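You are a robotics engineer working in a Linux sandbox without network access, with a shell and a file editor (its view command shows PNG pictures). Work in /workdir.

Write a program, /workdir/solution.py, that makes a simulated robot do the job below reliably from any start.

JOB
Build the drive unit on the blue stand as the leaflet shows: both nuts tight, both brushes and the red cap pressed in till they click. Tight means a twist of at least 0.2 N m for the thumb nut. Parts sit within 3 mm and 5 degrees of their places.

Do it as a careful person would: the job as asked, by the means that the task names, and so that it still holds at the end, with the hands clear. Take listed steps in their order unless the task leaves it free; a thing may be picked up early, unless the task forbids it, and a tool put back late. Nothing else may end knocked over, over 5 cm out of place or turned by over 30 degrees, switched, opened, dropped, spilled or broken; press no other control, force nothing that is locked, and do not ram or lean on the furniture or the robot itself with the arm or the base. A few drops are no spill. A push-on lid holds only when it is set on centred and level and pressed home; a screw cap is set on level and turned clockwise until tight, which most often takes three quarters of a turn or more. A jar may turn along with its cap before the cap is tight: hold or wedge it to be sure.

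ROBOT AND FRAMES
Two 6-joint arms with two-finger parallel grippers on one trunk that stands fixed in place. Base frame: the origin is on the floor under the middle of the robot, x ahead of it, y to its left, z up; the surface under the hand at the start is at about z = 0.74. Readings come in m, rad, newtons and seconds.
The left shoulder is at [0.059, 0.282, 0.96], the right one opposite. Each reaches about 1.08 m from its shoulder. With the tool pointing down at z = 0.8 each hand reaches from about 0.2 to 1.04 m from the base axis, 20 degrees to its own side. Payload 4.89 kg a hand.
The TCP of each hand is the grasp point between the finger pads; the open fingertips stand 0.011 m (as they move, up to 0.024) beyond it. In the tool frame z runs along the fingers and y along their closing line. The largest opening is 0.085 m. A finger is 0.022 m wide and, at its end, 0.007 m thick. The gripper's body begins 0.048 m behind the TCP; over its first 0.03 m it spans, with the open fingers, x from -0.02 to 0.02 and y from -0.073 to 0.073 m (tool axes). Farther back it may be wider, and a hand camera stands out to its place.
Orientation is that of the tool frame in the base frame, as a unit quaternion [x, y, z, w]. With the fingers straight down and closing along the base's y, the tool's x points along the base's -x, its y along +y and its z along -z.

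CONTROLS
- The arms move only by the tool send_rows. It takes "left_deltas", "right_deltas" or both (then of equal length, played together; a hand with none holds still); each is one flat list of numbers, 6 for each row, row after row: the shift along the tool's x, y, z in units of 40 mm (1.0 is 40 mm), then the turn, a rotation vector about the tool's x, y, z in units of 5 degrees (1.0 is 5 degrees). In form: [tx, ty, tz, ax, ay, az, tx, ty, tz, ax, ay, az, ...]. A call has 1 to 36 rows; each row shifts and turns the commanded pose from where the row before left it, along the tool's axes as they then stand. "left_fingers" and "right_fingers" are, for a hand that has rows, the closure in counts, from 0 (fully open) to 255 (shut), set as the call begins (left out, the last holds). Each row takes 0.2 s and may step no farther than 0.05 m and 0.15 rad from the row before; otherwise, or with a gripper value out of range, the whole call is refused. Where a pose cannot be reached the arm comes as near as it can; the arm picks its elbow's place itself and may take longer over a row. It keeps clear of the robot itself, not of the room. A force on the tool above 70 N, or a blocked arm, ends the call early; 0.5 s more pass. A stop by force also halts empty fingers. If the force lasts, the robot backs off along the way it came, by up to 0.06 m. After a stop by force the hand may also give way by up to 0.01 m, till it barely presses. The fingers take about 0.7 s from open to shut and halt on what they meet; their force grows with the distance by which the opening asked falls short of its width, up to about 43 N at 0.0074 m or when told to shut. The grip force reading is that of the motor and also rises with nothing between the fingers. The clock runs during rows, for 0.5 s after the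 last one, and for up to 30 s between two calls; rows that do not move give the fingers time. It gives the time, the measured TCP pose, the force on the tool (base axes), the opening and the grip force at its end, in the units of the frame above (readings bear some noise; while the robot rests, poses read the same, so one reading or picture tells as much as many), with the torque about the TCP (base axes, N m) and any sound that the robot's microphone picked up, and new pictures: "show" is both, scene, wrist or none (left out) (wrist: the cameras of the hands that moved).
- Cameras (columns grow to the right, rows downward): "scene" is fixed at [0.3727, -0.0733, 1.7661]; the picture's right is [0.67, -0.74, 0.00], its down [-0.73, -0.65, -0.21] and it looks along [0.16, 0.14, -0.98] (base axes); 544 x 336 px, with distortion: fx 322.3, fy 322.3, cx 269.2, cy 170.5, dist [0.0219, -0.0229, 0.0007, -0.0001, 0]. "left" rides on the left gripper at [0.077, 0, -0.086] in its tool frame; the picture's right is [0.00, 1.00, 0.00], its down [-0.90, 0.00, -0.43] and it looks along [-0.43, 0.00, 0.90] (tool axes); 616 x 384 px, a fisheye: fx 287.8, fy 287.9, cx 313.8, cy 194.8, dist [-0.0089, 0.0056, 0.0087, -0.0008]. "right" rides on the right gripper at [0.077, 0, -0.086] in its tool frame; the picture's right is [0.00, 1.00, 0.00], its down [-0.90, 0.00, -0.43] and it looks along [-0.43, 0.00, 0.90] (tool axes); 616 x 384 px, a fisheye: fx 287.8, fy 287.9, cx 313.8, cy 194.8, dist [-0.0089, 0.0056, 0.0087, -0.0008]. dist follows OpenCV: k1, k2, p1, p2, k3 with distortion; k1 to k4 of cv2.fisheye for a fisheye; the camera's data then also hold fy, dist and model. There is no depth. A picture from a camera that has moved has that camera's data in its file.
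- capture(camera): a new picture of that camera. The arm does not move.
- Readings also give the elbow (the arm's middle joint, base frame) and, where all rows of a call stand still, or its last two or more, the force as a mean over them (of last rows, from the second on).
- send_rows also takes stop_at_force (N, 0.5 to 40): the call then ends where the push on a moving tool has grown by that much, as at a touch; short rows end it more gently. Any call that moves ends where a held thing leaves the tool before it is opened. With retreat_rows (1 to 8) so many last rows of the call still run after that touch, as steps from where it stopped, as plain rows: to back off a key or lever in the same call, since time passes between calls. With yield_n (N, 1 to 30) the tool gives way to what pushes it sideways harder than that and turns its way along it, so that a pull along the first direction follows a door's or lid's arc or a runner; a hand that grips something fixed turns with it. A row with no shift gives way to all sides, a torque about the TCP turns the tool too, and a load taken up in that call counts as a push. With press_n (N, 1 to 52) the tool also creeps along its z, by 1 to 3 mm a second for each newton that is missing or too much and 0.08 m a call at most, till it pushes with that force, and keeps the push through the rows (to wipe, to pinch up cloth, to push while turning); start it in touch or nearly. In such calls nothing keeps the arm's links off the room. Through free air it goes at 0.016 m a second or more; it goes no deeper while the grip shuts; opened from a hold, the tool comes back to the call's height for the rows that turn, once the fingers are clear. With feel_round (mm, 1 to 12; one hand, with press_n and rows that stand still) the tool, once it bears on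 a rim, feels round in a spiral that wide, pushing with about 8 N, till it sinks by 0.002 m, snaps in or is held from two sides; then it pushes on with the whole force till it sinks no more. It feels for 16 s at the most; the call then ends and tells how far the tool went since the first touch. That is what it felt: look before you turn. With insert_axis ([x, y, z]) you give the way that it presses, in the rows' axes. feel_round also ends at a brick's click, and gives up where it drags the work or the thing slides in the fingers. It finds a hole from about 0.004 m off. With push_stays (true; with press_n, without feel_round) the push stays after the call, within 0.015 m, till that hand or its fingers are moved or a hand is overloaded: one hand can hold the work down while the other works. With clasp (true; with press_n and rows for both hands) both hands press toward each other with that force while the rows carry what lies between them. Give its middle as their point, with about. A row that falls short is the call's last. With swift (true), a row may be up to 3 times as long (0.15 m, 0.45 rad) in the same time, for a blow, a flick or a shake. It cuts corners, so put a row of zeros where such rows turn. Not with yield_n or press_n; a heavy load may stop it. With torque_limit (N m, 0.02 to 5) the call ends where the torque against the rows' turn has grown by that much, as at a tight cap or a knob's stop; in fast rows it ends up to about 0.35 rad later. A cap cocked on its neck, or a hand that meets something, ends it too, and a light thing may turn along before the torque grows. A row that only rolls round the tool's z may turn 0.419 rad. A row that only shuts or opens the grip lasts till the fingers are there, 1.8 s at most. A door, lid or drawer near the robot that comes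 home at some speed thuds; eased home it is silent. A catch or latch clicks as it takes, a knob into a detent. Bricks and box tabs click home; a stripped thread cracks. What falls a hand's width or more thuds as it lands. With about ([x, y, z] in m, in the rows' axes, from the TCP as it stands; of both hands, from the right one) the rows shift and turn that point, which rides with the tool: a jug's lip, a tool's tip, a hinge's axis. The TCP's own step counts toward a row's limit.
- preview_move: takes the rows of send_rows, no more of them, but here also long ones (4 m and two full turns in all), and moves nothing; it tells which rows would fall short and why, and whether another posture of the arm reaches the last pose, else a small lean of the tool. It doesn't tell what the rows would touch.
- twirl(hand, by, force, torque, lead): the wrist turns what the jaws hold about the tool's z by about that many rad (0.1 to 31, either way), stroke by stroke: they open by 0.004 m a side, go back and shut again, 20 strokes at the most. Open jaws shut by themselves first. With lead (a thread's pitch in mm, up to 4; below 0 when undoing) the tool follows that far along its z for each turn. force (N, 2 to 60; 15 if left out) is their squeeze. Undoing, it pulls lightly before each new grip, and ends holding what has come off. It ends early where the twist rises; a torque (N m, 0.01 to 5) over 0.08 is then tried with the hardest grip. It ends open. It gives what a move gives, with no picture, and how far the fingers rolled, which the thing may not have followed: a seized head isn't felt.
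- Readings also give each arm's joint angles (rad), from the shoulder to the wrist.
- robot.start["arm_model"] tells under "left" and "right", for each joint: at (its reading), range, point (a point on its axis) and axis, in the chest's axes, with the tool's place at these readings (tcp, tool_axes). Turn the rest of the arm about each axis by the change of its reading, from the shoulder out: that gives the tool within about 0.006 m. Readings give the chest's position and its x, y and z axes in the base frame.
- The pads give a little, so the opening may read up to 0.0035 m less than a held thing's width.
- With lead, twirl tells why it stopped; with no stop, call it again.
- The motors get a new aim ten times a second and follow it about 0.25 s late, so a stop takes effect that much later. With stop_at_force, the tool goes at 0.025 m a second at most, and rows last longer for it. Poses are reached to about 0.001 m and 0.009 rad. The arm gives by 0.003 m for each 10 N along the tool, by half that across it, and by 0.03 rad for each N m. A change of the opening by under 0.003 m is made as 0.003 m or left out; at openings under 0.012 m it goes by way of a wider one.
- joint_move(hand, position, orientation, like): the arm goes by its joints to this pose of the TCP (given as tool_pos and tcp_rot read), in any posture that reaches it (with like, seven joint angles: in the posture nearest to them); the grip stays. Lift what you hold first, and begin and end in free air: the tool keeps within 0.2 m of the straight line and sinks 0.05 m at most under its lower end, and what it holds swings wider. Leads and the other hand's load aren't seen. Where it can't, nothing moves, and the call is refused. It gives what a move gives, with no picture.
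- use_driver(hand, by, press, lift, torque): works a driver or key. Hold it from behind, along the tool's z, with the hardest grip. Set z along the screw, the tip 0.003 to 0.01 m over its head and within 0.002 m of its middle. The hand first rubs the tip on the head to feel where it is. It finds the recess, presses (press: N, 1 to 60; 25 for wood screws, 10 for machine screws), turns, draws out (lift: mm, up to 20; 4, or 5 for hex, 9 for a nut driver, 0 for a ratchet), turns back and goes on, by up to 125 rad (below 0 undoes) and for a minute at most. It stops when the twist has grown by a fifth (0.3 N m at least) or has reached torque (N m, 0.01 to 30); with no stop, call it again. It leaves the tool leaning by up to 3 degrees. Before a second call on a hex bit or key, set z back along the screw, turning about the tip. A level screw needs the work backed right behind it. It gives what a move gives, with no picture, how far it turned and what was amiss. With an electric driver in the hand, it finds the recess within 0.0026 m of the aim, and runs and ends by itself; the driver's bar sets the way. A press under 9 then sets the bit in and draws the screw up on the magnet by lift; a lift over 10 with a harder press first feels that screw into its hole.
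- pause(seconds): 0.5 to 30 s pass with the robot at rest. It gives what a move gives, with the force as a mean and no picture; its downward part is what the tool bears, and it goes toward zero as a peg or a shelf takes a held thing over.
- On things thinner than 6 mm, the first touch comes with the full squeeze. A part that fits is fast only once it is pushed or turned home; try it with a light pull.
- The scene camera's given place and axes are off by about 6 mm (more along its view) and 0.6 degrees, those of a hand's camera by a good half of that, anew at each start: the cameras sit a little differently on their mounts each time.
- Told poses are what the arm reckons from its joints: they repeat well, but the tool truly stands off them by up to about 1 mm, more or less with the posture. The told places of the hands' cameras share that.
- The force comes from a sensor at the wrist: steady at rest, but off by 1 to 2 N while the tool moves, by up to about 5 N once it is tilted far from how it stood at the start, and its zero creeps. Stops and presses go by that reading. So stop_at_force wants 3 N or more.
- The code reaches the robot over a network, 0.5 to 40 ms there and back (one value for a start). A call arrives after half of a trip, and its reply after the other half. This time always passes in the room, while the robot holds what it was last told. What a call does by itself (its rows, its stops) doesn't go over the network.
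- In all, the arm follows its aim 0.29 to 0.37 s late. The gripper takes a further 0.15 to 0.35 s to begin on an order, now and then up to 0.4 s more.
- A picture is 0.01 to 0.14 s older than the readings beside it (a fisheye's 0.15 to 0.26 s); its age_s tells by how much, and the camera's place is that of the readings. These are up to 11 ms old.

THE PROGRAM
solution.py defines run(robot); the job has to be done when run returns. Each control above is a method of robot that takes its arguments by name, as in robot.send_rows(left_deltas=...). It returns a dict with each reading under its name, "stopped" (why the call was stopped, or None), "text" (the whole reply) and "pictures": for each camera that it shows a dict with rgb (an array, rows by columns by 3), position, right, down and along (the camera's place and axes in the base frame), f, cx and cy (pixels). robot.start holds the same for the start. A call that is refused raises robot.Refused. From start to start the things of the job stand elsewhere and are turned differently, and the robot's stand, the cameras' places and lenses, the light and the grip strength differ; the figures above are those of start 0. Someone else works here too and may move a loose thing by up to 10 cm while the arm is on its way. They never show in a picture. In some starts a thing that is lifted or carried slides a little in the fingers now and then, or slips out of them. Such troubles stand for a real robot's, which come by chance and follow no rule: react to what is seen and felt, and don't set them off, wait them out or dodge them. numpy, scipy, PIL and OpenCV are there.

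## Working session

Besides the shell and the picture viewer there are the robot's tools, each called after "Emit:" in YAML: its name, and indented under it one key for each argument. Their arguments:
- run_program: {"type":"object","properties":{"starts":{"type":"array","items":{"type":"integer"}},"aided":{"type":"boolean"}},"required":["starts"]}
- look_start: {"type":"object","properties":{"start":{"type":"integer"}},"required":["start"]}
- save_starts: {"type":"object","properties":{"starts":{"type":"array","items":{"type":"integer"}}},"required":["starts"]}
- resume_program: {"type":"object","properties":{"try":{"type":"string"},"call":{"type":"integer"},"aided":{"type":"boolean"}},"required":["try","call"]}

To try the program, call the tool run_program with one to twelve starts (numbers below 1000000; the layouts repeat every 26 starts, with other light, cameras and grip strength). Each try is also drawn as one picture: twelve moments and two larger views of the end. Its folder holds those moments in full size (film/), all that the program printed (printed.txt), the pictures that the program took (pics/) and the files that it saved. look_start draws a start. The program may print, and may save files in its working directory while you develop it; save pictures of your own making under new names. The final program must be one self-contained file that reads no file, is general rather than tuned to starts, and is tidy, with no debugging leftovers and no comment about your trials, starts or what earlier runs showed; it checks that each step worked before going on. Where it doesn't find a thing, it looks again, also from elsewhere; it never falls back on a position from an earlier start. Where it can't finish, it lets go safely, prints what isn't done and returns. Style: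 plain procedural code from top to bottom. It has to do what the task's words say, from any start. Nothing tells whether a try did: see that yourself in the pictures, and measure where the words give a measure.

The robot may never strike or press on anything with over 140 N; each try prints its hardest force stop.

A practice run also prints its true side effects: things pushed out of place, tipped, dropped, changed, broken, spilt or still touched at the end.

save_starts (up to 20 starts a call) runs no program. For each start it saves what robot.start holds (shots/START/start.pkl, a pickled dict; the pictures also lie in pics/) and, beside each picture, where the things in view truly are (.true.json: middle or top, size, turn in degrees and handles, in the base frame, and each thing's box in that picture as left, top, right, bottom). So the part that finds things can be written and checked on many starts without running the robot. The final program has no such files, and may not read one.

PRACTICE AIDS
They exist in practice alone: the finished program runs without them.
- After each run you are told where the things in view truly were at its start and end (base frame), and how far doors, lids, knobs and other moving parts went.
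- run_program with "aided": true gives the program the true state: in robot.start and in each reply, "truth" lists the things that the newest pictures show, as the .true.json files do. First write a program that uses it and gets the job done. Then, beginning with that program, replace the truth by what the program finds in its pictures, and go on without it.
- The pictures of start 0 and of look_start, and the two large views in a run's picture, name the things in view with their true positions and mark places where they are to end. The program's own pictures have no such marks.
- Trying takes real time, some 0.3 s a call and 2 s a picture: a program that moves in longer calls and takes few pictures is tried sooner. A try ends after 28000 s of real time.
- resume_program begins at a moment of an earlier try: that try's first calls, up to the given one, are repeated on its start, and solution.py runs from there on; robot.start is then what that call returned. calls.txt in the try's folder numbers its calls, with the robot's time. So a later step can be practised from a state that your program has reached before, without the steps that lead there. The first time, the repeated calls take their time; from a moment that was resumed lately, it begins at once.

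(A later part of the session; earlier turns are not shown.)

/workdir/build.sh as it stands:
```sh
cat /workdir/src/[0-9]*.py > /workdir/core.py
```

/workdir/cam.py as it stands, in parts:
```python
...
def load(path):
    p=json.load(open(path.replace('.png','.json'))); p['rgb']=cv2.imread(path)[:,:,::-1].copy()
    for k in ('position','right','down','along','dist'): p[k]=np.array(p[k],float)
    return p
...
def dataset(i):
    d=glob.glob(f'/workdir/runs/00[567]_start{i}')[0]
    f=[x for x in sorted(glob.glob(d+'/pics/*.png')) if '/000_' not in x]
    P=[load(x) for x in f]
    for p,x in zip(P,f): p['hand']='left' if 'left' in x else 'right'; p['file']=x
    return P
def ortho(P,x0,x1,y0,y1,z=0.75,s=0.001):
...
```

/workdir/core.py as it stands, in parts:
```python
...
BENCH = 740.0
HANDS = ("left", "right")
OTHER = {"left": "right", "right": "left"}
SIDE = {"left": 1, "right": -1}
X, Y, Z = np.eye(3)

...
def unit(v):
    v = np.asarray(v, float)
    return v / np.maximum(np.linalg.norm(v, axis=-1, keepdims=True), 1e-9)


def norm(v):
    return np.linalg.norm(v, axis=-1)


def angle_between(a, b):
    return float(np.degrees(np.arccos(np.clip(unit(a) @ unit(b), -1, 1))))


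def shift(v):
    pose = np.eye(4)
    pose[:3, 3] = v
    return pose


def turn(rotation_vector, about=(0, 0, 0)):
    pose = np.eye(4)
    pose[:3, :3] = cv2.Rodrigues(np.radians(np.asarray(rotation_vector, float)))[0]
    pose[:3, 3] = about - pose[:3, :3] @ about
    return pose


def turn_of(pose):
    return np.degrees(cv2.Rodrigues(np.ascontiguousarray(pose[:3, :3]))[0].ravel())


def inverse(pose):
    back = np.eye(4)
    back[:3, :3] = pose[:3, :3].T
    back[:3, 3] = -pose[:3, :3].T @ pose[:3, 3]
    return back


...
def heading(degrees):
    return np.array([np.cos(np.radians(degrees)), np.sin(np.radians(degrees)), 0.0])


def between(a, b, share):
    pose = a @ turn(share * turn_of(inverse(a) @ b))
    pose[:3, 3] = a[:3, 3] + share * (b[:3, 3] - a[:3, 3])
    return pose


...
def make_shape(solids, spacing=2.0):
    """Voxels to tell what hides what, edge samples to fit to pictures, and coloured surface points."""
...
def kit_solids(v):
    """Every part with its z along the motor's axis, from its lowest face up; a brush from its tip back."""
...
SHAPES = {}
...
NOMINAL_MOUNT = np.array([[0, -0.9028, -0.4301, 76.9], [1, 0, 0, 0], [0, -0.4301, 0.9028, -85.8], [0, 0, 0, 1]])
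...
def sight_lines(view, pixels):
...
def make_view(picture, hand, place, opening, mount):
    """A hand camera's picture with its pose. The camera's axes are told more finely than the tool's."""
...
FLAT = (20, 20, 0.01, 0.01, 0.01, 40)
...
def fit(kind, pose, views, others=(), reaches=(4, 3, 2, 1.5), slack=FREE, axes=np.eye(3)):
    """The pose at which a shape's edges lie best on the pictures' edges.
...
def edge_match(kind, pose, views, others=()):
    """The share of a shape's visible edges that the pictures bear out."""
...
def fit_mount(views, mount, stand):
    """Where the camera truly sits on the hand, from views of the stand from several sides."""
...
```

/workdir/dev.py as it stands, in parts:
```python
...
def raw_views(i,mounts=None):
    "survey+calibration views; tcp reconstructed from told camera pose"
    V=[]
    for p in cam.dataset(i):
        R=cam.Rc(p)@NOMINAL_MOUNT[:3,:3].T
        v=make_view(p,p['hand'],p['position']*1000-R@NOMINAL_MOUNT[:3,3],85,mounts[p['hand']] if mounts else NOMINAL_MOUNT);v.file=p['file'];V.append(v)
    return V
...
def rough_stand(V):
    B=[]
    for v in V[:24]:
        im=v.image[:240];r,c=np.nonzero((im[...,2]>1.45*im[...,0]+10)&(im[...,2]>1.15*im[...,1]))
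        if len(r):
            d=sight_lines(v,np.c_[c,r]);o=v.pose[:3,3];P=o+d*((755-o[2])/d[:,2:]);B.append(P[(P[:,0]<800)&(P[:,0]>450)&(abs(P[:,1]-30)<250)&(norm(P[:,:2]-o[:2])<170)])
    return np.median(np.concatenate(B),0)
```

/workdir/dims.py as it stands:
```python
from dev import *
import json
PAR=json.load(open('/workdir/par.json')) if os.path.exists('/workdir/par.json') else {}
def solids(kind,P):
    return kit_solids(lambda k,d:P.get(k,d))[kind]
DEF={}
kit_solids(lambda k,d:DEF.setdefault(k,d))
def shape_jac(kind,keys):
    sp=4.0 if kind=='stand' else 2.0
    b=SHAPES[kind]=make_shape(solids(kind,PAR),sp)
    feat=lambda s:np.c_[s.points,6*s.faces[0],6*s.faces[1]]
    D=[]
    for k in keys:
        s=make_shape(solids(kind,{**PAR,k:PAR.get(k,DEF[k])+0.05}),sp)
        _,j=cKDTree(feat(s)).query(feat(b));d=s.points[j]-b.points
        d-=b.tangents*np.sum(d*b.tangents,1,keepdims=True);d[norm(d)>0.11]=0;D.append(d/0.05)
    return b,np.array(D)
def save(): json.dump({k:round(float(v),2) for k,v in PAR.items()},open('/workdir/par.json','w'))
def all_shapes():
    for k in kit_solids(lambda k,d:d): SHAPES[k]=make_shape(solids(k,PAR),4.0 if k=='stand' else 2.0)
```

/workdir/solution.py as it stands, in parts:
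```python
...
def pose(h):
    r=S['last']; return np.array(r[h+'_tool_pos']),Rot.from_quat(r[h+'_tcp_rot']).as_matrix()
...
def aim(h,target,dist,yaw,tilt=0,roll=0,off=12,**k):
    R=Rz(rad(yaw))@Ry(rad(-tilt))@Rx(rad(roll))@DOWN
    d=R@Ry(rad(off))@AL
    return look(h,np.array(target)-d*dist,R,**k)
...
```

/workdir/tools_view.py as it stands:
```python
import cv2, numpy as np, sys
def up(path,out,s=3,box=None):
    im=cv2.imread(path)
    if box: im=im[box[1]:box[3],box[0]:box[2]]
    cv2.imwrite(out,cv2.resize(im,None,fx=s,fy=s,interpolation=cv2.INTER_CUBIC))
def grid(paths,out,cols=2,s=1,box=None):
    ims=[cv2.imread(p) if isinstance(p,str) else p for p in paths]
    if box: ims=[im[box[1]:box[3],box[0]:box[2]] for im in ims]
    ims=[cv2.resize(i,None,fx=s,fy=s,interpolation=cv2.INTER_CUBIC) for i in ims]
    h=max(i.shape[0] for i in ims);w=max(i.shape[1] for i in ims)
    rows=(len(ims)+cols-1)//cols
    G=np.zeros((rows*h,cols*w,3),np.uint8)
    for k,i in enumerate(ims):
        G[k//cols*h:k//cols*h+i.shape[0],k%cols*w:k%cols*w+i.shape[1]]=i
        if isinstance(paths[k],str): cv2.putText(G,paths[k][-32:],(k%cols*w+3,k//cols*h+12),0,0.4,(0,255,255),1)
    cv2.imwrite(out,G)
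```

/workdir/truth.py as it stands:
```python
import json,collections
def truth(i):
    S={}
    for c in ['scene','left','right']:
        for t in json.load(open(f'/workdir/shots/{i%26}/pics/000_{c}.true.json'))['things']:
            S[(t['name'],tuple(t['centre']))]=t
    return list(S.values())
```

View /workdir/view/d.png

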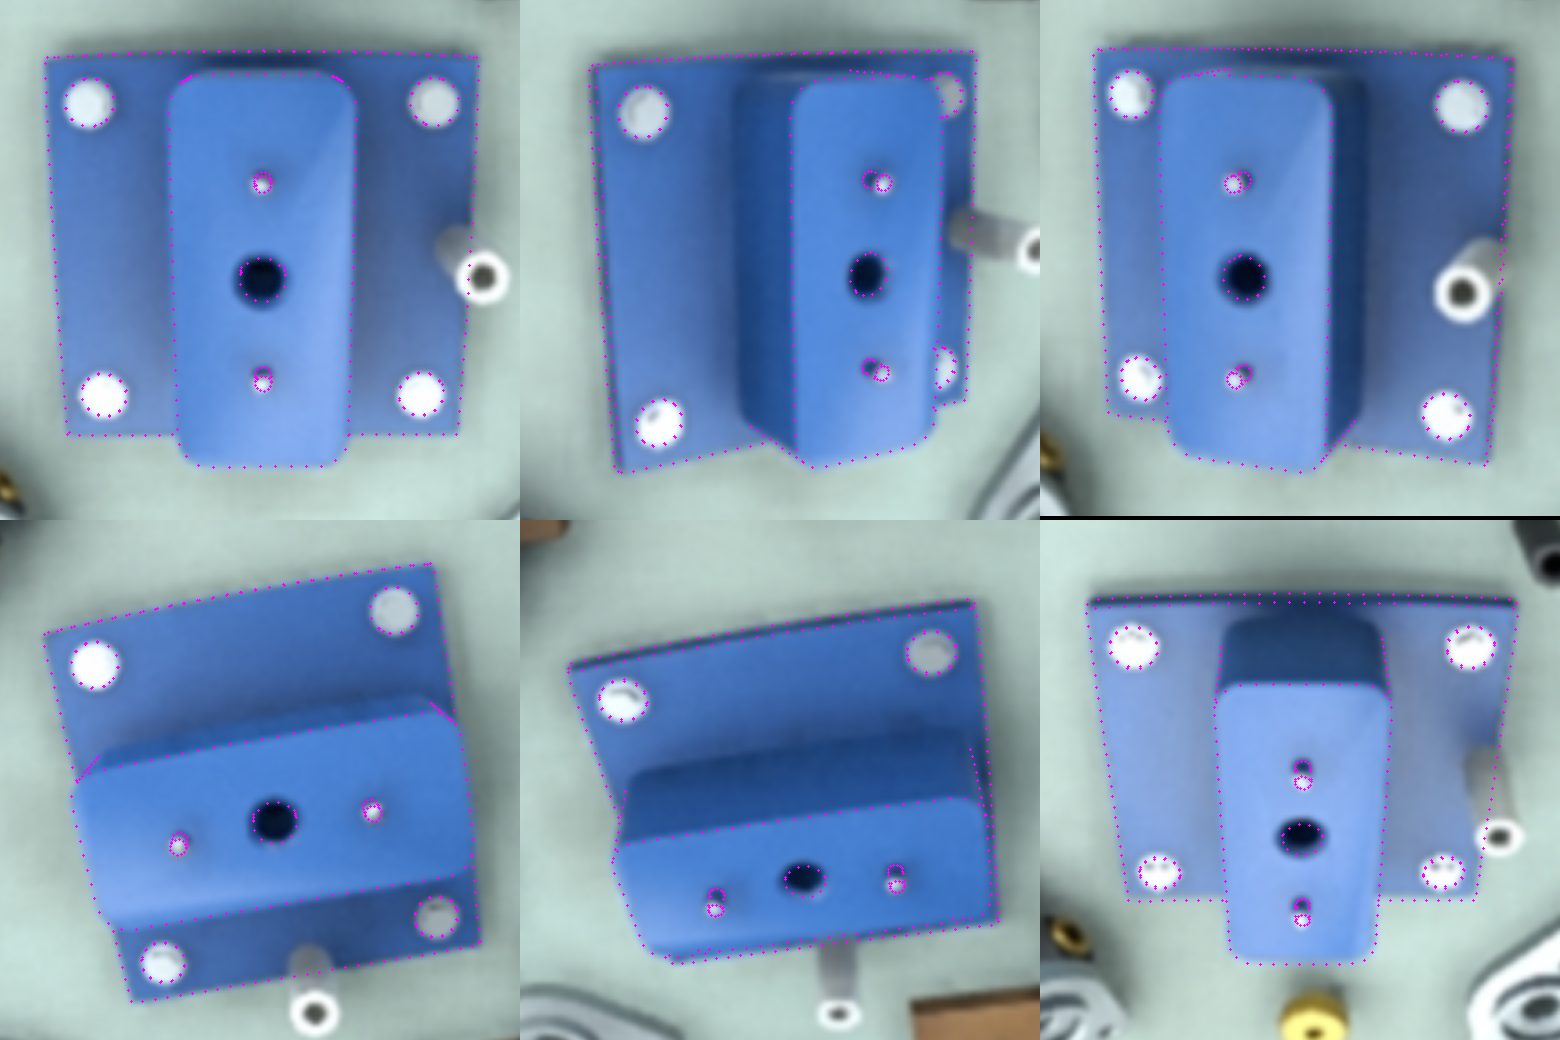

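```bash
cd /workdir
python3 -c "
from cam import *
from tools_view import grid
grid([ortho(dataset(i),0.27,0.92,-0.5,0.65,s=0.0012)[:,:,::-1] for i in (0,7,9,14)],'view/a.png',2)
"
python3 - <<'EOF'
from dev import *
np.set_printoptions(precision=0,suppress=True,linewidth=200)
for i in range(26):
    c=rough_stand(raw_views(i));T=truth(i)
    a=[t for t in T if 'armature' in t['name']][0]
    print(i,c[:2],'reach L/R',norm(c[:2]-[60,420]).round(),norm(c[:2]-[60,-420]).round(),'arm',np.array(a['centre'][:2])*1000)
EOF
```

```text
0 [563.  94.] reach L/R 599.0 719.0 arm [550. 184.]
1 [611.  50.] reach L/R 664.0 724.0 arm [587. 135.]
2 [612.  50.] reach L/R 664.0 725.0 arm [ 775. -251.]
3 [609.  52.] reach L/R 661.0 723.0 arm [610. -25.]
4 [610.  51.] reach L/R 662.0 724.0 arm [ 721. -160.]
5 [561.   1.] reach L/R 653.0 655.0 arm [ 705. -178.]
6 [667.  98.] reach L/R 687.0 798.0 arm [764. -90.]
7 [663. 149.] reach L/R 662.0 829.0 arm [566.  80.]
8 [705. 144.] reach L/R 701.0 857.0 arm [772.  49.]
9 [609.  -0.] reach L/R 691.0 691.0 arm [652. 141.]
10 [560.  47.] reach L/R 624.0 685.0 arm [384. -79.]
11 [559. 148.] reach L/R 568.0 756.0 arm [413. -16.]
12 [606.  57.] reach L/R 655.0 725.0 arm [628.  10.]
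13 [666.  41.] reach L/R 715.0 762.0 arm [669. 101.]
14 [560.  -1.] reach L/R 654.0 652.0 arm [685. -40.]
15 [562.  93.] reach L/R 599.0 718.0 arm [624. -75.]
16 [704. -52.] reach L/R 798.0 742.0 arm [843. -27.]
17 [609. 101.] reach L/R 635.0 757.0 arm [ 746. -207.]
18 [ 557. -100.] reach L/R 720.0 591.0 arm [671. -67.]
19 [612.  47.] reach L/R 666.0 723.0 arm [ 734. -151.]
20 [620.   2.] reach L/R 699.0 702.0 arm [ 703. -194.]
21 [703.  47.] reach L/R 744.0 795.0 arm [564. -52.]
22 [559. -52.] reach L/R 687.0 620.0 arm [ 376. -197.]
23 [661. 147.] reach L/R 660.0 826.0 arm [853. -18.]
24 [ 664. -104.] reach L/R 800.0 681.0 arm [ 727. -307.]
25 [705.  99.] reach L/R 720.0 828.0 arm [638. 172.]
```

View /workdir/view/a.png

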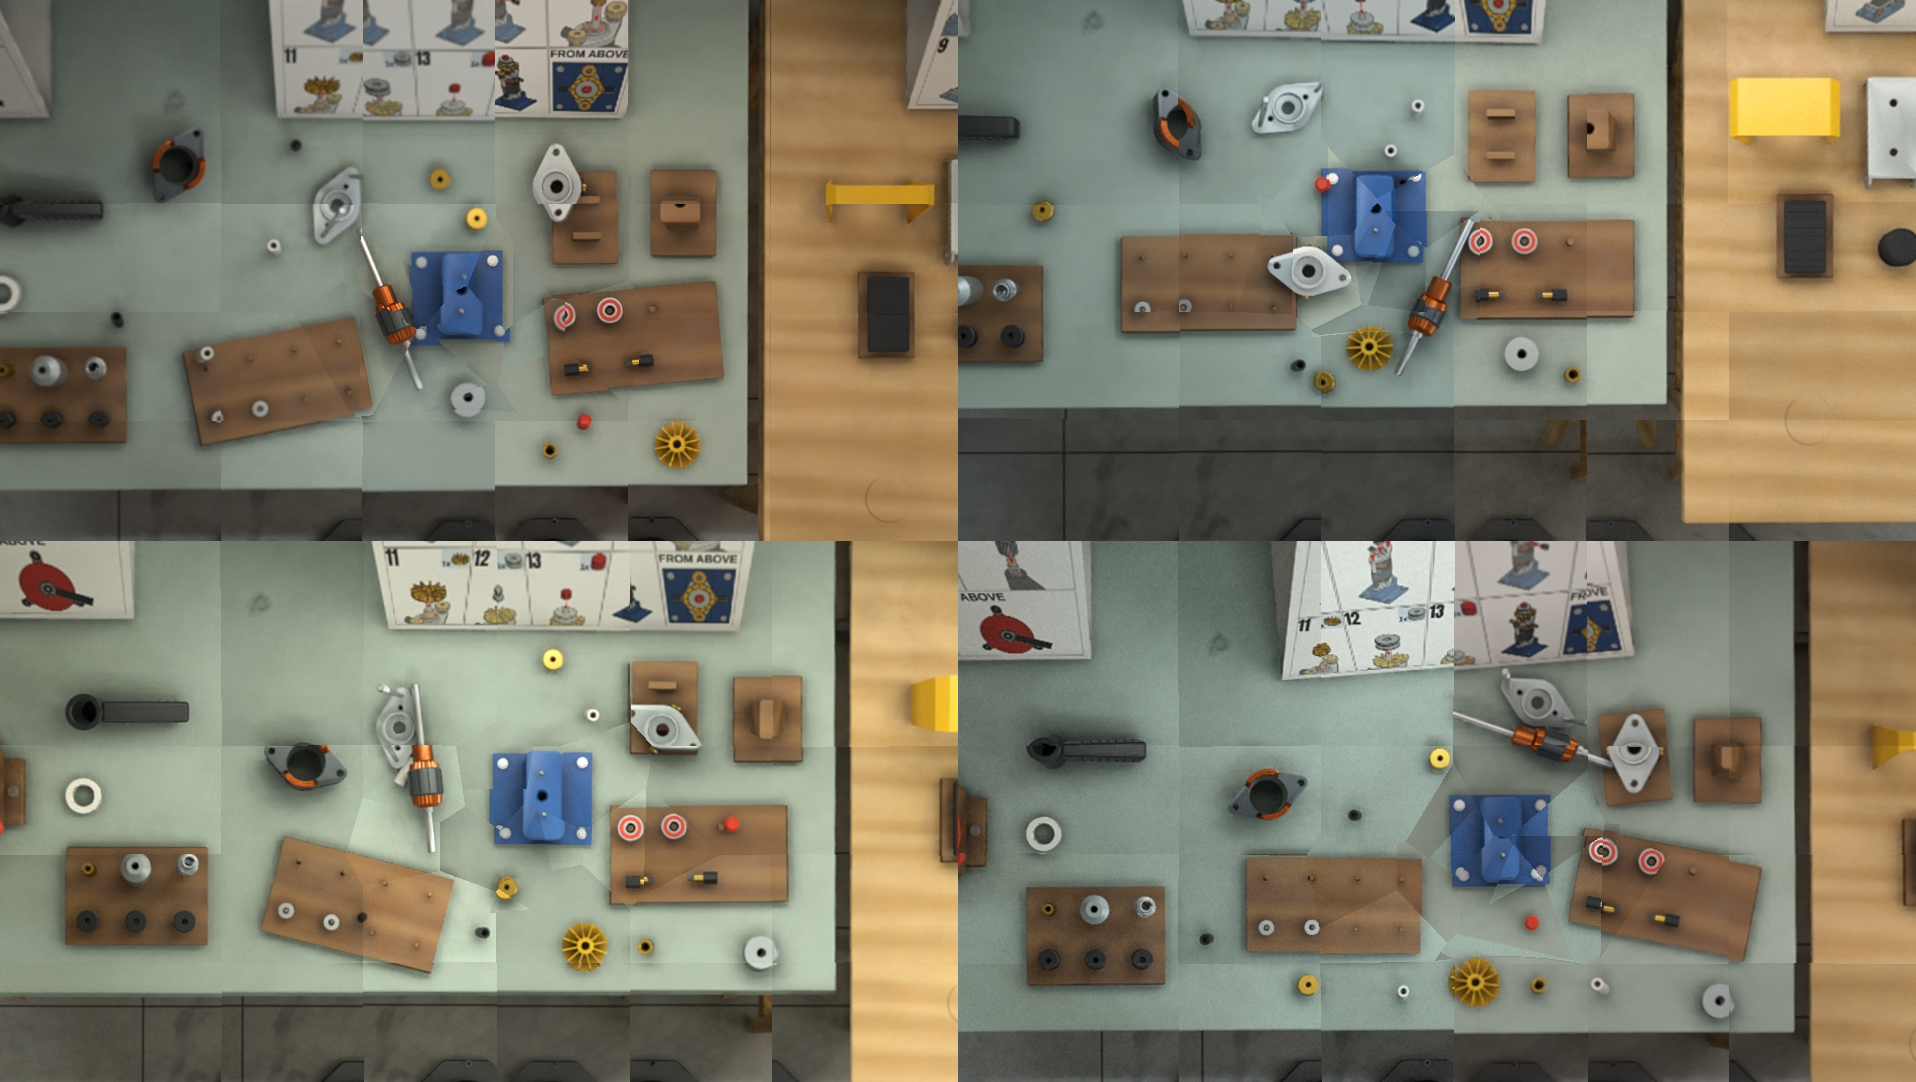

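```bash
cd /workdir && cat > src/60_arms.py <<'EOF'
# ---------------------------------------------------------------- moving the arms

DOWN = np.diag([-1.0, 1.0, -1.0, 1.0])
ROLL_LIMIT = 168


class Setback(Exception):
    """Something didn't go as planned."""


def take_readings(cell, reply):
    for hand in cell.hands:
        hand.pose = shift(1000 * np.array(reply[hand.name + "_tool_pos"]))
        hand.pose[:3, :3] = Rotation.from_quat(reply[hand.name + "_tcp_rot"]).as_matrix()
        hand.opening = 1000 * reply[hand.name + "_opening"]
        hand.force = np.array(reply[hand.name + "_ft_force"])
        hand.torque = np.array(reply[hand.name + "_ft_torque"])
    cell.reply = reply


def make_cell(robot):
    cell = Record(robot=robot, hands=[], things=[], stand=None, ground=None)
    for name, side in (("left", 1), ("right", -1)):
        base = 1000 * np.add(robot.start["chest position"], robot.start["arm_model"][name]["point"][0])
        cell.hands.append(Record(name=name, side=side, base=base, mount=NOMINAL_MOUNT, held=None, grip=None))
    take_readings(cell, robot.start)
    for hand, other in zip(cell.hands, cell.hands[::-1]):
        hand.aim, hand.other = hand.pose, other
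    return cell


def posture(hand, tool):
    """How the arm stands with its tool at a pose. Its links are pairs of end points."""
    pointing = tool[:3, 2]
    wrist = tool[:3, 3] - 242 * pointing
    out = wrist - hand.base
    swing = np.degrees(np.arctan2(out[1], out[0]) + hand.side * np.arcsin(min(1, 134 / norm(out[:2]))))
    ahead, inward = heading(swing), heading(swing - 90 * hand.side)
    stub = unit(ahead * -pointing[2] + Z * (pointing @ ahead))
    knuckle = wrist - 100 * stub
    span = knuckle - 134 * inward - hand.base
    length = norm(span)
    along = (425 ** 2 - 392 ** 2 + length ** 2) / (2 * length)
    elbow = hand.base + along * unit(span) + np.sqrt(max(0, 425 ** 2 - along ** 2)) * unit(Z * (span @ ahead) - ahead * span[2])
    roll = np.degrees(np.arctan2(stub @ tool[:3, 1], -stub @ tool[:3, 0]))
    return Record(roll=roll, spare=817 - length,
                  possible=length < 806 and span @ ahead > 150 and abs(pointing @ inward) < 0.96,
                  links=np.array([(hand.base + 138 * inward, elbow + 138 * inward), (elbow, hand.base + span),
                                  (knuckle - 147 * inward, knuckle), (knuckle, wrist + 10 * stub),
                                  (wrist - 20 * pointing, wrist + 105 * pointing)]))


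def within_reach(hand, tool):
    arm = posture(hand, tool)
    return arm.possible and abs(arm.roll) < ROLL_LIMIT


def tool_pose(place, yaw=0.0, lean=(0, 0, 0)):
    return shift(place) @ turn(lean) @ turn(yaw * Z) @ DOWN


def yaw_and_lean(tool):
    lean = unit(np.cross(-Z, tool[:3, 2])) * angle_between(-Z, tool[:3, 2])
    upright = turn(-lean) @ tool
    return np.degrees(np.arctan2(-upright[1, 0], -upright[0, 0])), lean


def line(hand, start, goal, step=42.0):
    """Poses on a straight way, turning whichever way round the wrist allows."""
    (first_yaw, first_lean), (last_yaw, last_lean) = yaw_and_lean(start), yaw_and_lean(goal)
    short = (last_yaw - first_yaw + 180) % 360 - 180
    for sweep in (short, short - np.copysign(360, short)):
        turning = norm(last_lean - first_lean) + abs(sweep)
        count = int(max(norm(goal[:3, 3] - start[:3, 3]) / step, turning / 8)) + 1
        poses = [tool_pose(start[:3, 3] + share * (goal[:3, 3] - start[:3, 3]), first_yaw + share * sweep,
                           first_lean + share * (last_lean - first_lean)) for share in np.linspace(0, 1, count + 1)]
        if np.abs(np.diff([posture(hand, pose).roll for pose in poses])).max() < 180:
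            break
    return poses[1:]


def closure(opening):
    return int(np.clip(round((85.2 - opening) / 0.335), 0, 255)) if opening else 255


def rows_between(poses):
    steps = [inverse(a) @ b for a, b in zip(poses, poses[1:])]
    return [float(value) for step in steps for value in (*step[:3, 3] / 40, *turn_of(step) / 5)]


def send(cell, hand, poses, opening=None, **options):
    """Plays a row for each pose. Tells why the robot stopped early, or None."""
    if opening is not None:
        options[hand.name + "_fingers"] = closure(opening)
    for first in range(0, len(poses), 36):
        batch = [hand.aim] + poses[first:first + 36]
        options[hand.name + "_deltas"] = rows_between(batch)
        take_readings(cell, cell.robot.send_rows(**options))
        gave_way = cell.reply["stopped"] or "press_n" in options or "yield_n" in options
        hand.aim = hand.pose if gave_way else batch[-1]
        if cell.reply["stopped"]:
            break
    return cell.reply["stopped"]


def move(cell, hand, *goals, opening=None, step=42.0):
    """Goes through free air from goal to goal, and waits till the arm stands still."""
    poses = [hand.aim]
    for goal in goals:
        poses += line(hand, poses[-1], goal, step)
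    stopped = send(cell, hand, poses[1:] + 2 * poses[-1:], opening)
    if stopped:
        raise Setback(f"the {hand.name} arm was stopped: {stopped}")
    hand.aim = between(hand.aim, hand.pose, 0.3)


def set_fingers(cell, hand, opening):
    return send(cell, hand, [hand.aim], opening)


def look(cell, hand):
    picture = cell.robot.capture(camera=hand.name)["pictures"][hand.name]
    return make_view(picture, hand.name, hand.pose[:3, 3], hand.opening, hand.mount)


def viewpoint(target, distance, yaw, lean=(0, 0, 0), off_axis=12):
    """The tool's pose that shows a target in the part of the picture that the fingers leave free."""
    sight = np.array([-np.sin(np.radians(off_axis)), 0, np.cos(np.radians(off_axis))])
    return tool_pose(target, yaw, lean) @ shift(-NOMINAL_MOUNT[:3, 3] - distance * sight)


EOF
python3 - <<'EOF'
import re
s=open('/workdir/src/10_basics.py').read()
s=s.replace('''HANDS = ("left", "right")
OTHER = {"left": "right", "right": "left"}
SIDE = {"left": 1, "right": -1}
''','')
open('/workdir/src/10_basics.py','w').write(s)
EOF
cat > harness.py <<'EOF'
# ---- dev harness (not part of the final program)
import pickle, json, os, time
np.set_printoptions(precision=2,suppress=True,linewidth=200)
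NAME={'end shield':'shield','field stack':'field','motor armature':'armature','brush bracket':'bracket','ball bearing':'bearing','thick washer':'washer','shaft collar':'collar','cooling fan':'fan','belt pulley':'pulley','thumb nut':'nut','carbon brush':'brush'}
def kind_of(n): return NAME.get(n,'cap' if 'cap' in n else 'brush' if 'brush' in n else n)
def dev_shapes():
    P=json.load(open('/workdir/par.json'))
    for k,s in kit_solids(lambda k,d:P.get(k,d)).items(): SHAPES[k]=make_shape(s,4.0 if k=='stand' else 2.0)
def pack(v):
    d=dict(v.__dict__);d['image']=np.clip(d['image']+.5,0,255).astype(np.uint8);d['colours']=d['ridges']=None;return d
def rough_stand(V):
    B=[]
    for v in V:
        im=v.image[:240];r,c=np.nonzero((im[...,2]>1.45*im[...,0]+10)&(im[...,2]>1.15*im[...,1]))
        if len(r):
            d=sight_lines(v,np.c_[c,r]);o=v.pose[:3,3];P=o+d*((755-o[2])/d[:,2:]);B.append(P[(P[:,0]<780)&(P[:,0]>450)&(abs(P[:,1]-30)<250)])
    return np.median(np.concatenate(B),0)
def park(cell,hand):
    up=hand.aim.copy();up[2,3]=max(up[2,3],1010)
    move(cell,hand,up,tool_pose((420,520*hand.side,1010)))
def dev_calibrate(cell,hand,c):
    V=[]
    for yaw,lean in ((0,(0,0,0)),(0,(25,0,0)),(0,(0,-25,0)),(0,(-25,0,0)),(90,(0,0,0)),(-90,(0,0,0))):
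        move(cell,hand,viewpoint(c,270,yaw,lean),opening=85);V.append(look(cell,hand))
    best=max((edge_match('stand',p,V[:1]),k,p) for k,p in enumerate(fit('stand',shift([c[0],c[1],740])@turn((90+a)*Z),V[:1],reaches=(20,14,10,7,4,2),slack=FLAT) for a in (-15,0,15)))
    hand.mount,s=fit_mount(V,NOMINAL_MOUNT,best[2]);hand.stand=s
    print(hand.name,'mount',hand.mount[:3,3],'stand',s[:3,3],turn_of(s),round(edge_match('stand',s,V),2),[(fit('stand',s,[v],slack=(20,20,.01,.01,.01,.01))[:2,3]-s[:2,3]) for v in V])
    return V
EOF
cat > body.py <<'EOF'
def run(robot):
    dev_shapes();cell=make_cell(robot);L,R=cell.hands
    c=rough_stand([make_view(robot.start['pictures'][h.name],h.name,h.pose[:3,3],85,NOMINAL_MOUNT) for h in cell.hands])
    T={}
    def note(tr):
        for t in (tr['things'] if isinstance(tr,dict) else tr):
            p=np.array(t['centre'])*1000
            if not any(k[0]==t['name'] and norm(p-k[1:])<8 for k in T): T[(t['name'],*p)]=t
    note(robot.start['truth'])
    park(cell,L);D=dict(cal={},parts=[])
    for hand in (R,L):
        move(cell,hand,viewpoint(c,270,0));c=rough_stand([look(cell,hand)])
        D['cal'][hand.name]=[pack(v) for v in dev_calibrate(cell,hand,c)]
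        done=set()
        while True:
            todo=[k for k in T if k not in done and (k[2]-c[1])*hand.side>0 and not any(q[0]==k[0] and q[0] not in ('thumb nut','short sleeve','long sleeve') for q in done)]
            if not todo: break
            k=min(todo,key=lambda k:norm(np.array(k[1:3])-hand.pose[:2,3]));done.add(k);p=np.array(k[1:]);V=[];TT=[]
            near=any(q[0]=='end shield' and norm(np.array(q[1:3])-p[:2])<170 for q in T)
            d=(215 if k[0]=='end shield' else 265) if near else 185
            for yaw,lean,off in ((0,(0,0,0),3),(0,(0,-20,0),25),(80,(10,0,0),28),(-80,(-10,0,0),28)):
                g=viewpoint(p,d*(1 if off<10 else 1.12),yaw,lean,off)
                if not within_reach(hand,g): continue
                hi=max(g[2,3],hand.aim[2,3],0 if V else 900);a=hand.aim.copy();a[2,3]=hi;b=g.copy();b[2,3]=hi
                move(cell,hand,a,b,g)
                r=robot.capture(camera=hand.name);note(r['truth']);TT.append(r['truth'])
                V.append(pack(make_view(r['pictures'][hand.name],hand.name,hand.pose[:3,3],hand.opening,hand.mount)))
            D['parts'].append((T[k],V,TT));print(k,len(V),hand.pose[:3,3]-g[:3,3])
            pickle.dump(D,open('D.pkl','wb'))
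        park(cell,hand)
EOF
cat > mk.sh <<'EOF'
cd /workdir; sh build.sh; cat core.py harness.py ${1:-body.py} > solution.py; python3 -m py_compile solution.py
EOF
sh mk.sh
```

```text
(no output)
```

Emit:
run_program:
  starts: [7,15,20,2]
  aided: true

```text
start 7: the program ran to its end; ended at 274 s after 139 calls; force stops 0; side effects: none; picture: runs/010_start7/film.png
truly, at the start (base frame, m): end shield middle [0.794, 0.256, 0.803], turned -148.0 degrees; field stack middle [0.771, 0.388, 0.763], turned 124.0 degrees; motor armature middle [0.566, 0.08, 0.76], turned -116.0 degrees; brush bracket middle [0.597, 0.23, 0.756], turned -11.0 degrees; ball bearing middle [0.631, 0.025, 0.759], turned -91.0 degrees; short sleeve middle [0.707, 0.118, 0.759], turned -96.0 degrees; long sleeve middle [0.742, 0.131, 0.757], turned -101.0 degrees; thick washer middle [0.557, 0.431, 0.758], turned -90.0 degrees; ball bearing middle [0.632, -0.028, 0.759], turned -90.0 degrees; short sleeve middle [0.483, 0.245, 0.753], turned -169.0 degrees; long sleeve middle [0.792, 0.101, 0.757], turned -114.0 degrees; thick washer middle [0.557, 0.377, 0.758], turned -90.0 degrees; shaft collar middle [0.473, -0.085, 0.747], turned -35.0 degrees; cooling fan middle [0.508, 0.157, 0.746], turned -147.0 degrees; belt pulley middle [0.497, -0.025, 0.749], turned -46.0 degrees; thumb nut middle [0.466, 0.211, 0.747], turned -143.0 degrees
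truly, at the end (base frame, m): end shield middle [0.794, 0.256, 0.803], turned -148.0 degrees; field stack middle [0.771, 0.388, 0.763], turned 124.0 degrees; motor armature middle [0.566, 0.08, 0.76], turned -116.0 degrees; brush bracket middle [0.597, 0.23, 0.756], turned -11.0 degrees; ball bearing middle [0.631, 0.025, 0.759], turned -91.0 degrees; short sleeve middle [0.707, 0.118, 0.759], turned -96.0 degrees; long sleeve middle [0.742, 0.131, 0.757], turned -101.0 degrees; thick washer middle [0.557, 0.431, 0.758], turned -90.0 degrees; ball bearing middle [0.632, -0.028, 0.759], turned -90.0 degrees; short sleeve middle [0.483, 0.245, 0.753], turned -169.0 degrees; long sleeve middle [0.792, 0.101, 0.757], turned -114.0 degrees; thick washer middle [0.557, 0.377, 0.758], turned -90.0 degrees; shaft collar middle [0.473, -0.085, 0.747], turned -35.0 degrees; cooling fan middle [0.508, 0.157, 0.746], turned -147.0 degrees; belt pulley middle [0.497, -0.025, 0.749], turned -46.0 degrees; thumb nut middle [0.466, 0.211, 0.747], turned -143.0 degrees
right mount [ 75.62   0.83 -83.64] stand [665.04 150.19 740.  ] [ 0.   -0.   90.06] 0.83 [array([ 0.06, -0.06]), array([-0.22, -0.1 ]), array([ 0.37, -0.05]), array([-0.18,  0.44]), array([-0.02, -0.01]), array([-0.02,  0.03])]
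('short sleeve', np.float64(707.0), np.float64(118.0), np.float64(759.0)) 2 [  -3.86 -186.66   -3.  ]
('ball bearing', np.float64(631.0), np.float64(25.0), np.float64(759.0)) 4 [-0.66 -1.33 -0.69]
('motor armature', np.float64(566.0), np.float64(80.0), np.float64(760.0)) 4 [ 0.24 -0.23 -0.79]
('belt pulley', np.float64(497.0), np.float64(-25.0), np.float64(749.0)) 4 [-0.16 -0.53 -0.19]
('shaft collar', np.float64(473.0), np.float64(-85.0), np.float64(747.0)) 4 [ 0.34  0.37 -0.09]
('long sleeve', np.float64(742.0), np.float64(131.0), np.float64(757.0)) 2 [  -0.16 -182.86   -0.3 ]
('long sleeve', np.float64(792.0), np.float64(101.0), np.float64(757.0)) 2 [  -0.36 -182.56   -0.1 ]
left mount [ 72.96   0.42 -81.41] stand [665.34 151.1  739.99] [ 0.   -0.   90.21] 0.83 [array([ 0.25, -0.03]), array([-0.4 , -0.78]), array([0.1 , 0.36]), array([-0.2 ,  0.38]), array([ 0.09, -0.02]), array([-0.06, -0.08])]
('brush bracket', np.float64(597.0), np.float64(230.0), np.float64(756.0)) 4 [-0.26 -0.23 -0.59]
('short sleeve', np.float64(483.0), np.float64(245.0), np.float64(753.0)) 4 [ 0.04 -0.13 -0.29]
('thumb nut', np.float64(466.0), np.float64(211.0), np.float64(747.0)) 4 [ 0.14 -0.13  0.01]
('cooling fan', np.float64(508.0), np.float64(157.0), np.float64(746.0)) 4 [ 0.24 -0.13 -0.59]
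('thick washer', np.float64(557.0), np.float64(377.0), np.float64(758.0)) 4 [ 0.24 -0.63  0.21]
('thumb nut', np.float64(672.0), np.float64(548.0), np.float64(747.0)) 4 [-0.26 -0.03 -0.09]
('field stack', np.float64(771.0), np.float64(388.0), np.float64(763.0)) 4 [-0.26  0.24  0.2 ]
('end shield', np.float64(794.0), np.float64(256.0), np.float64(803.0)) 4 [-0.32 -0.48 -0.01]

start 15: the program ran to its end; ended at 278 s after 139 calls; force stops 0; side effects: none; picture: runs/010_start15/film.png
truly, at the start (base frame, m): end shield middle [0.701, 0.079, 0.803], turned -86.0 degrees; field stack middle [0.65, 0.241, 0.763], turned -9.0 degrees; motor armature middle [0.624, -0.075, 0.761], turned 171.0 degrees; brush bracket middle [0.715, 0.004, 0.762], turned 31.0 degrees; ball bearing middle [0.557, -0.009, 0.759], turned -93.0 degrees; short sleeve middle [0.393, 0.457, 0.753], turned 102.0 degrees; long sleeve middle [0.376, 0.134, 0.757], turned -49.0 degrees; thick washer middle [0.473, 0.371, 0.758], turned -90.0 degrees; ball bearing middle [0.555, -0.062, 0.759], turned -93.0 degrees; short sleeve middle [0.644, 0.383, 0.753], turned -49.0 degrees; long sleeve middle [0.402, 0.268, 0.757], turned -8.0 degrees; thick washer middle [0.473, 0.317, 0.758], turned -90.0 degrees; shaft collar middle [0.386, -0.071, 0.747], turned -2.0 degrees; cooling fan middle [0.408, -0.207, 0.746], turned 166.0 degrees; belt pulley middle [0.458, 0.08, 0.749], turned -85.0 degrees; thumb nut middle [0.603, 0.459, 0.747], turned -104.0 degrees
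truly, at the end (base frame, m): end shield middle [0.701, 0.079, 0.803], turned -86.0 degrees; field stack middle [0.65, 0.241, 0.763], turned -9.0 degrees; motor armature middle [0.624, -0.075, 0.761], turned 171.0 degrees; brush bracket middle [0.715, 0.004, 0.762], turned 31.0 degrees; ball bearing middle [0.557, -0.009, 0.759], turned -93.0 degrees; short sleeve middle [0.393, 0.457, 0.753], turned 102.0 degrees; long sleeve middle [0.376, 0.134, 0.757], turned -49.0 degrees; thick washer middle [0.473, 0.371, 0.758], turned -90.0 degrees; ball bearing middle [0.555, -0.062, 0.759], turned -93.0 degrees; short sleeve middle [0.644, 0.383, 0.753], turned -49.0 degrees; long sleeve middle [0.402, 0.268, 0.757], turned -8.0 degrees; thick washer middle [0.473, 0.317, 0.758], turned -90.0 degrees; shaft collar middle [0.386, -0.071, 0.747], turned -2.0 degrees; cooling fan middle [0.408, -0.207, 0.746], turned 166.0 degrees; belt pulley middle [0.458, 0.08, 0.749], turned -85.0 degrees; thumb nut middle [0.603, 0.459, 0.747], turned -104.0 degrees
right mount [ 78.     3.48 -89.16] stand [565.21 100.1  740.  ] [ 0.   -0.   90.28] 0.9 [array([ 0.04, -0.11]), array([-0.18, -0.01]), array([0.47, 0.37]), array([ 0.09, -0.04]), array([-0.04, -0.12]), array([-0.17,  0.05])]
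('ball bearing', np.float64(557.0), np.float64(-9.0), np.float64(759.0)) 4 [-0.06  0.14 -0.  ]
('belt pulley', np.float64(458.0), np.float64(80.0), np.float64(749.0)) 4 [-0.36 -0.13 -0.19]
('shaft collar', np.float64(386.0), np.float64(-71.0), np.float64(747.0)) 4 [-0.06 -0.23 -0.29]
('cooling fan', np.float64(408.0), np.float64(-207.0), np.float64(746.0)) 4 [ 0.64  0.17 -0.29]
('motor armature', np.float64(624.0), np.float64(-75.0), np.float64(761.0)) 4 [ 0.64 -0.33 -0.39]
('brush bracket', np.float64(715.0), np.float64(4.0), np.float64(762.0)) 4 [ 0.14  0.34 -0.8 ]
('end shield', np.float64(701.0), np.float64(79.0), np.float64(803.0)) 4 [ 0.18 -0.38  0.19]
left mount [ 81.02   1.08 -89.91] stand [564.59 100.19 740.  ] [ 0.01  0.   90.17] 0.88 [array([-0.18, -0.08]), array([ 0.01, -0.24]), array([0.09, 0.64]), array([0.08, 0.01]), array([ 0.02, -0.01]), array([-0.02, -0.02])]
('field stack', np.float64(650.0), np.float64(241.0), np.float64(763.0)) 4 [0.24 0.14 0.2 ]
('short sleeve', np.float64(644.0), np.float64(383.0), np.float64(753.0)) 4 [0.54 0.27 0.11]
('thumb nut', np.float64(603.0), np.float64(459.0), np.float64(747.0)) 4 [ 0.54 -0.63 -0.29]
('thick washer', np.float64(473.0), np.float64(371.0), np.float64(758.0)) 4 [ 0.74 -0.23 -0.09]
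('short sleeve', np.float64(393.0), np.float64(457.0), np.float64(753.0)) 3 [ 0.04 -0.23  0.11]
('long sleeve', np.float64(402.0), np.float64(268.0), np.float64(757.0)) 3 [ 0.64 -0.73 -0.19]
('long sleeve', np.float64(376.0), np.float64(134.0), np.float64(757.0)) 4 [-0.16 -0.63  0.01]

start 20: the program ran to its end; ended at 286 s after 143 calls; force stops 0; side effects: none; picture: runs/010_start20/film.png
truly, at the start (base frame, m): end shield middle [0.653, 0.159, 0.803], turned -3.0 degrees; field stack middle [0.719, 0.3, 0.763], turned -50.0 degrees; motor armature middle [0.703, -0.194, 0.76], turned 84.0 degrees; brush bracket middle [0.743, -0.087, 0.757], turned 173.0 degrees; ball bearing middle [0.587, -0.136, 0.759], turned -98.0 degrees; short sleeve middle [0.535, -0.07, 0.753], turned -72.0 degrees; long sleeve middle [0.547, 0.338, 0.757], turned 141.0 degrees; thick washer middle [0.507, 0.281, 0.758], turned -90.0 degrees; ball bearing middle [0.579, -0.19, 0.759], turned -98.0 degrees; short sleeve middle [0.456, 0.081, 0.753], turned 70.0 degrees; long sleeve middle [0.637, 0.247, 0.757], turned 122.0 degrees; thick washer middle [0.507, 0.227, 0.758], turned -90.0 degrees; shaft collar middle [0.406, 0.123, 0.747], turned 47.0 degrees; cooling fan middle [0.716, 0.015, 0.746], turned 131.0 degrees; belt pulley middle [0.421, -0.084, 0.749], turned -159.0 degrees; thumb nut middle [0.42, 0.263, 0.747], turned 86.0 degrees
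truly, at the end (base frame, m): end shield middle [0.653, 0.159, 0.803], turned -3.0 degrees; field stack middle [0.719, 0.3, 0.763], turned -50.0 degrees; motor armature middle [0.703, -0.194, 0.76], turned 84.0 degrees; brush bracket middle [0.743, -0.087, 0.757], turned 173.0 degrees; ball bearing middle [0.587, -0.136, 0.759], turned -98.0 degrees; short sleeve middle [0.535, -0.07, 0.753], turned -72.0 degrees; long sleeve middle [0.547, 0.338, 0.757], turned 141.0 degrees; thick washer middle [0.507, 0.281, 0.758], turned -90.0 degrees; ball bearing middle [0.579, -0.19, 0.759], turned -98.0 degrees; short sleeve middle [0.456, 0.081, 0.753], turned 70.0 degrees; long sleeve middle [0.637, 0.247, 0.757], turned 122.0 degrees; thick washer middle [0.507, 0.227, 0.758], turned -90.0 degrees; shaft collar middle [0.406, 0.123, 0.747], turned 47.0 degrees; cooling fan middle [0.716, 0.015, 0.746], turned 131.0 degrees; belt pulley middle [0.421, -0.084, 0.749], turned -159.0 degrees; thumb nut middle [0.42, 0.263, 0.747], turned 86.0 degrees
right mount [ 82.42  -2.28 -89.05] stand [615.29   0.1  740.  ] [ 0.    0.   90.12] 0.9 [array([-0.06, -0.07]), array([-0.1 ,  0.06]), array([0.17, 0.2 ]), array([ 0.38, -0.07]), array([-0.06, -0.15]), array([-0.19,  0.04])]
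('short sleeve', np.float64(535.0), np.float64(-70.0), np.float64(753.0)) 4 [-0.26  0.17 -0.19]
('ball bearing', np.float64(587.0), np.float64(-136.0), np.float64(759.0)) 4 [-0.16 -0.23 -0.09]
('motor armature', np.float64(703.0), np.float64(-194.0), np.float64(760.0)) 4 [-0.36 -0.13 -0.29]
('brush bracket', np.float64(743.0), np.float64(-87.0), np.float64(757.0)) 4 [-0.06  0.07 -0.29]
('belt pulley', np.float64(421.0), np.float64(-84.0), np.float64(749.0)) 4 [-0.16 -0.23 -0.09]
left mount [ 77.6    0.39 -84.66] stand [615.69  -0.   740.  ] [ 0.  -0.  90.1] 0.89 [array([ 0.08, -0.15]), array([-0.2 ,  0.03]), array([0.04, 0.31]), array([ 0.52, -0.02]), array([-0.13, -0.13]), array([-0.26,  0.08])]
('cooling fan', np.float64(716.0), np.float64(15.0), np.float64(746.0)) 4 [-0.66  0.24 -0.1 ]
('end shield', np.float64(653.0), np.float64(159.0), np.float64(803.0)) 4 [ 0.58 -0.28 -0.41]
('long sleeve', np.float64(637.0), np.float64(247.0), np.float64(757.0)) 4 [0.14 0.04 0.3 ]
('long sleeve', np.float64(547.0), np.float64(338.0), np.float64(757.0)) 4 [ 0.24  0.27 -0.29]
('thick washer', np.float64(507.0), np.float64(281.0), np.float64(758.0)) 4 [-0.16 -0.33  0.01]
('thumb nut', np.float64(420.0), np.float64(263.0), np.float64(747.0)) 4 [ 0.14 -0.63 -0.39]
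('shaft collar', np.float64(406.0), np.float64(123.0), np.float64(747.0)) 4 [ 0.34 -0.13 -0.19]
('short sleeve', np.float64(456.0), np.float64(81.0), np.float64(753.0)) 4 [-0.36 -0.03 -0.19]
('field stack', np.float64(719.0), np.float64(300.0), np.float64(763.0)) 4 [-0.26  0.24 -0.4 ]

start 2: the program ran to its end; ended at 282 s after 143 calls; force stops 0; side effects: none; picture: runs/010_start2/film.png
truly, at the start (base frame, m): end shield middle [0.725, 0.141, 0.803], turned 76.0 degrees; field stack middle [0.661, 0.342, 0.763], turned 38.0 degrees; motor armature middle [0.775, -0.251, 0.769], turned -179.0 degrees; brush bracket middle [0.704, -0.047, 0.763], turned -48.0 degrees; ball bearing middle [0.582, -0.074, 0.759], turned -90.0 degrees; short sleeve middle [0.537, 0.111, 0.753], turned -170.0 degrees; long sleeve middle [0.613, 0.104, 0.763], turned 10.0 degrees; thick washer middle [0.507, 0.331, 0.758], turned -90.0 degrees; ball bearing middle [0.582, -0.128, 0.759], turned -90.0 degrees; short sleeve middle [0.648, 0.199, 0.753], turned 4.0 degrees; long sleeve middle [0.708, 0.211, 0.757], turned 90.0 degrees; thick washer middle [0.507, 0.277, 0.758], turned -90.0 degrees; shaft collar middle [0.449, -0.112, 0.747], turned 171.0 degrees; cooling fan middle [0.439, -0.034, 0.746], turned -106.0 degrees; belt pulley middle [0.483, 0.1, 0.749], turned 127.0 degrees; thumb nut middle [0.756, 0.231, 0.747], turned -157.0 degrees
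truly, at the end (base frame, m): end shield middle [0.725, 0.141, 0.803], turned 76.0 degrees; field stack middle [0.661, 0.342, 0.763], turned 38.0 degrees; motor armature middle [0.775, -0.251, 0.769], turned -179.0 degrees; brush bracket middle [0.704, -0.047, 0.763], turned -48.0 degrees; ball bearing middle [0.582, -0.074, 0.759], turned -90.0 degrees; short sleeve middle [0.537, 0.111, 0.753], turned -170.0 degrees; long sleeve middle [0.613, 0.104, 0.763], turned 10.0 degrees; ball bearing middle [0.582, -0.128, 0.759], turned -90.0 degrees; short sleeve middle [0.648, 0.199, 0.753], turned 4.0 degrees; long sleeve middle [0.708, 0.211, 0.757], turned 90.0 degrees; thick washer middle [0.507, 0.277, 0.758], turned -90.0 degrees; shaft collar middle [0.449, -0.112, 0.747], turned 171.0 degrees; cooling fan middle [0.439, -0.034, 0.746], turned -106.0 degrees; belt pulley middle [0.483, 0.1, 0.749], turned 127.0 degrees; thumb nut middle [0.756, 0.231, 0.747], turned -157.0 degrees; thumb nut middle [0.731, 0.056, 0.747], turned -28.0 degrees
right mount [ 79.92   0.43 -89.92] stand [614.75  49.94 740.  ] [ 0.01  0.   90.16] 0.89 [array([ 0.2 , -0.13]), array([0.05, 0.12]), array([-0. ,  0.4]), array([ 0.11, -0.18]), array([-0.14, -0.1 ]), array([-0.24,  0.09])]
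('ball bearing', np.float64(582.0), np.float64(-74.0), np.float64(759.0)) 4 [-0.26 -0.13 -0.59]
('brush bracket', np.float64(704.0), np.float64(-47.0), np.float64(763.0)) 4 [ 0.04  0.17 -0.09]
('motor armature', np.float64(775.0), np.float64(-251.0), np.float64(769.0)) 4 [-0.16  0.07  0.11]
('shaft collar', np.float64(449.0), np.float64(-112.0), np.float64(747.0)) 4 [ 0.14  0.17 -0.29]
('cooling fan', np.float64(439.0), np.float64(-34.0), np.float64(746.0)) 4 [ 0.04 -0.33 -0.39]
left mount [ 76.95   1.02 -85.85] stand [614.71  50.13 740.01] [ 0.01  0.   90.21] 0.89 [array([-0.03,  0.04]), array([-0.29,  0.5 ]), array([0.6 , 0.22]), array([-0.  , -0.29]), array([ 0.17, -0.1 ]), array([-0.11, -0.1 ])]
('long sleeve', np.float64(613.0), np.float64(104.0), np.float64(763.0)) 4 [ 0.54 -0.26 -0.3 ]
('short sleeve', np.float64(648.0), np.float64(199.0), np.float64(753.0)) 4 [ 0.14  0.04 -0.4 ]
('field stack', np.float64(661.0), np.float64(342.0), np.float64(763.0)) 4 [-0.26 -0.23  0.11]
('thick washer', np.float64(507.0), np.float64(331.0), np.float64(758.0)) 4 [-0.36 -0.13 -0.39]
('long sleeve', np.float64(708.0), np.float64(211.0), np.float64(757.0)) 4 [-0.46  0.34  0.3 ]
('thumb nut', np.float64(756.0), np.float64(231.0), np.float64(747.0)) 4 [ 0.24  0.34 -0.  ]
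('end shield', np.float64(725.0), np.float64(141.0), np.float64(803.0)) 4 [-0.22 -0.08  0.09]
('short sleeve', np.float64(537.0), np.float64(111.0), np.float64(753.0)) 4 [-0.56 -0.23 -0.19]
('belt pulley', np.float64(483.0), np.float64(100.0), np.float64(749.0)) 4 [ 0.24 -0.03 -0.39]
```

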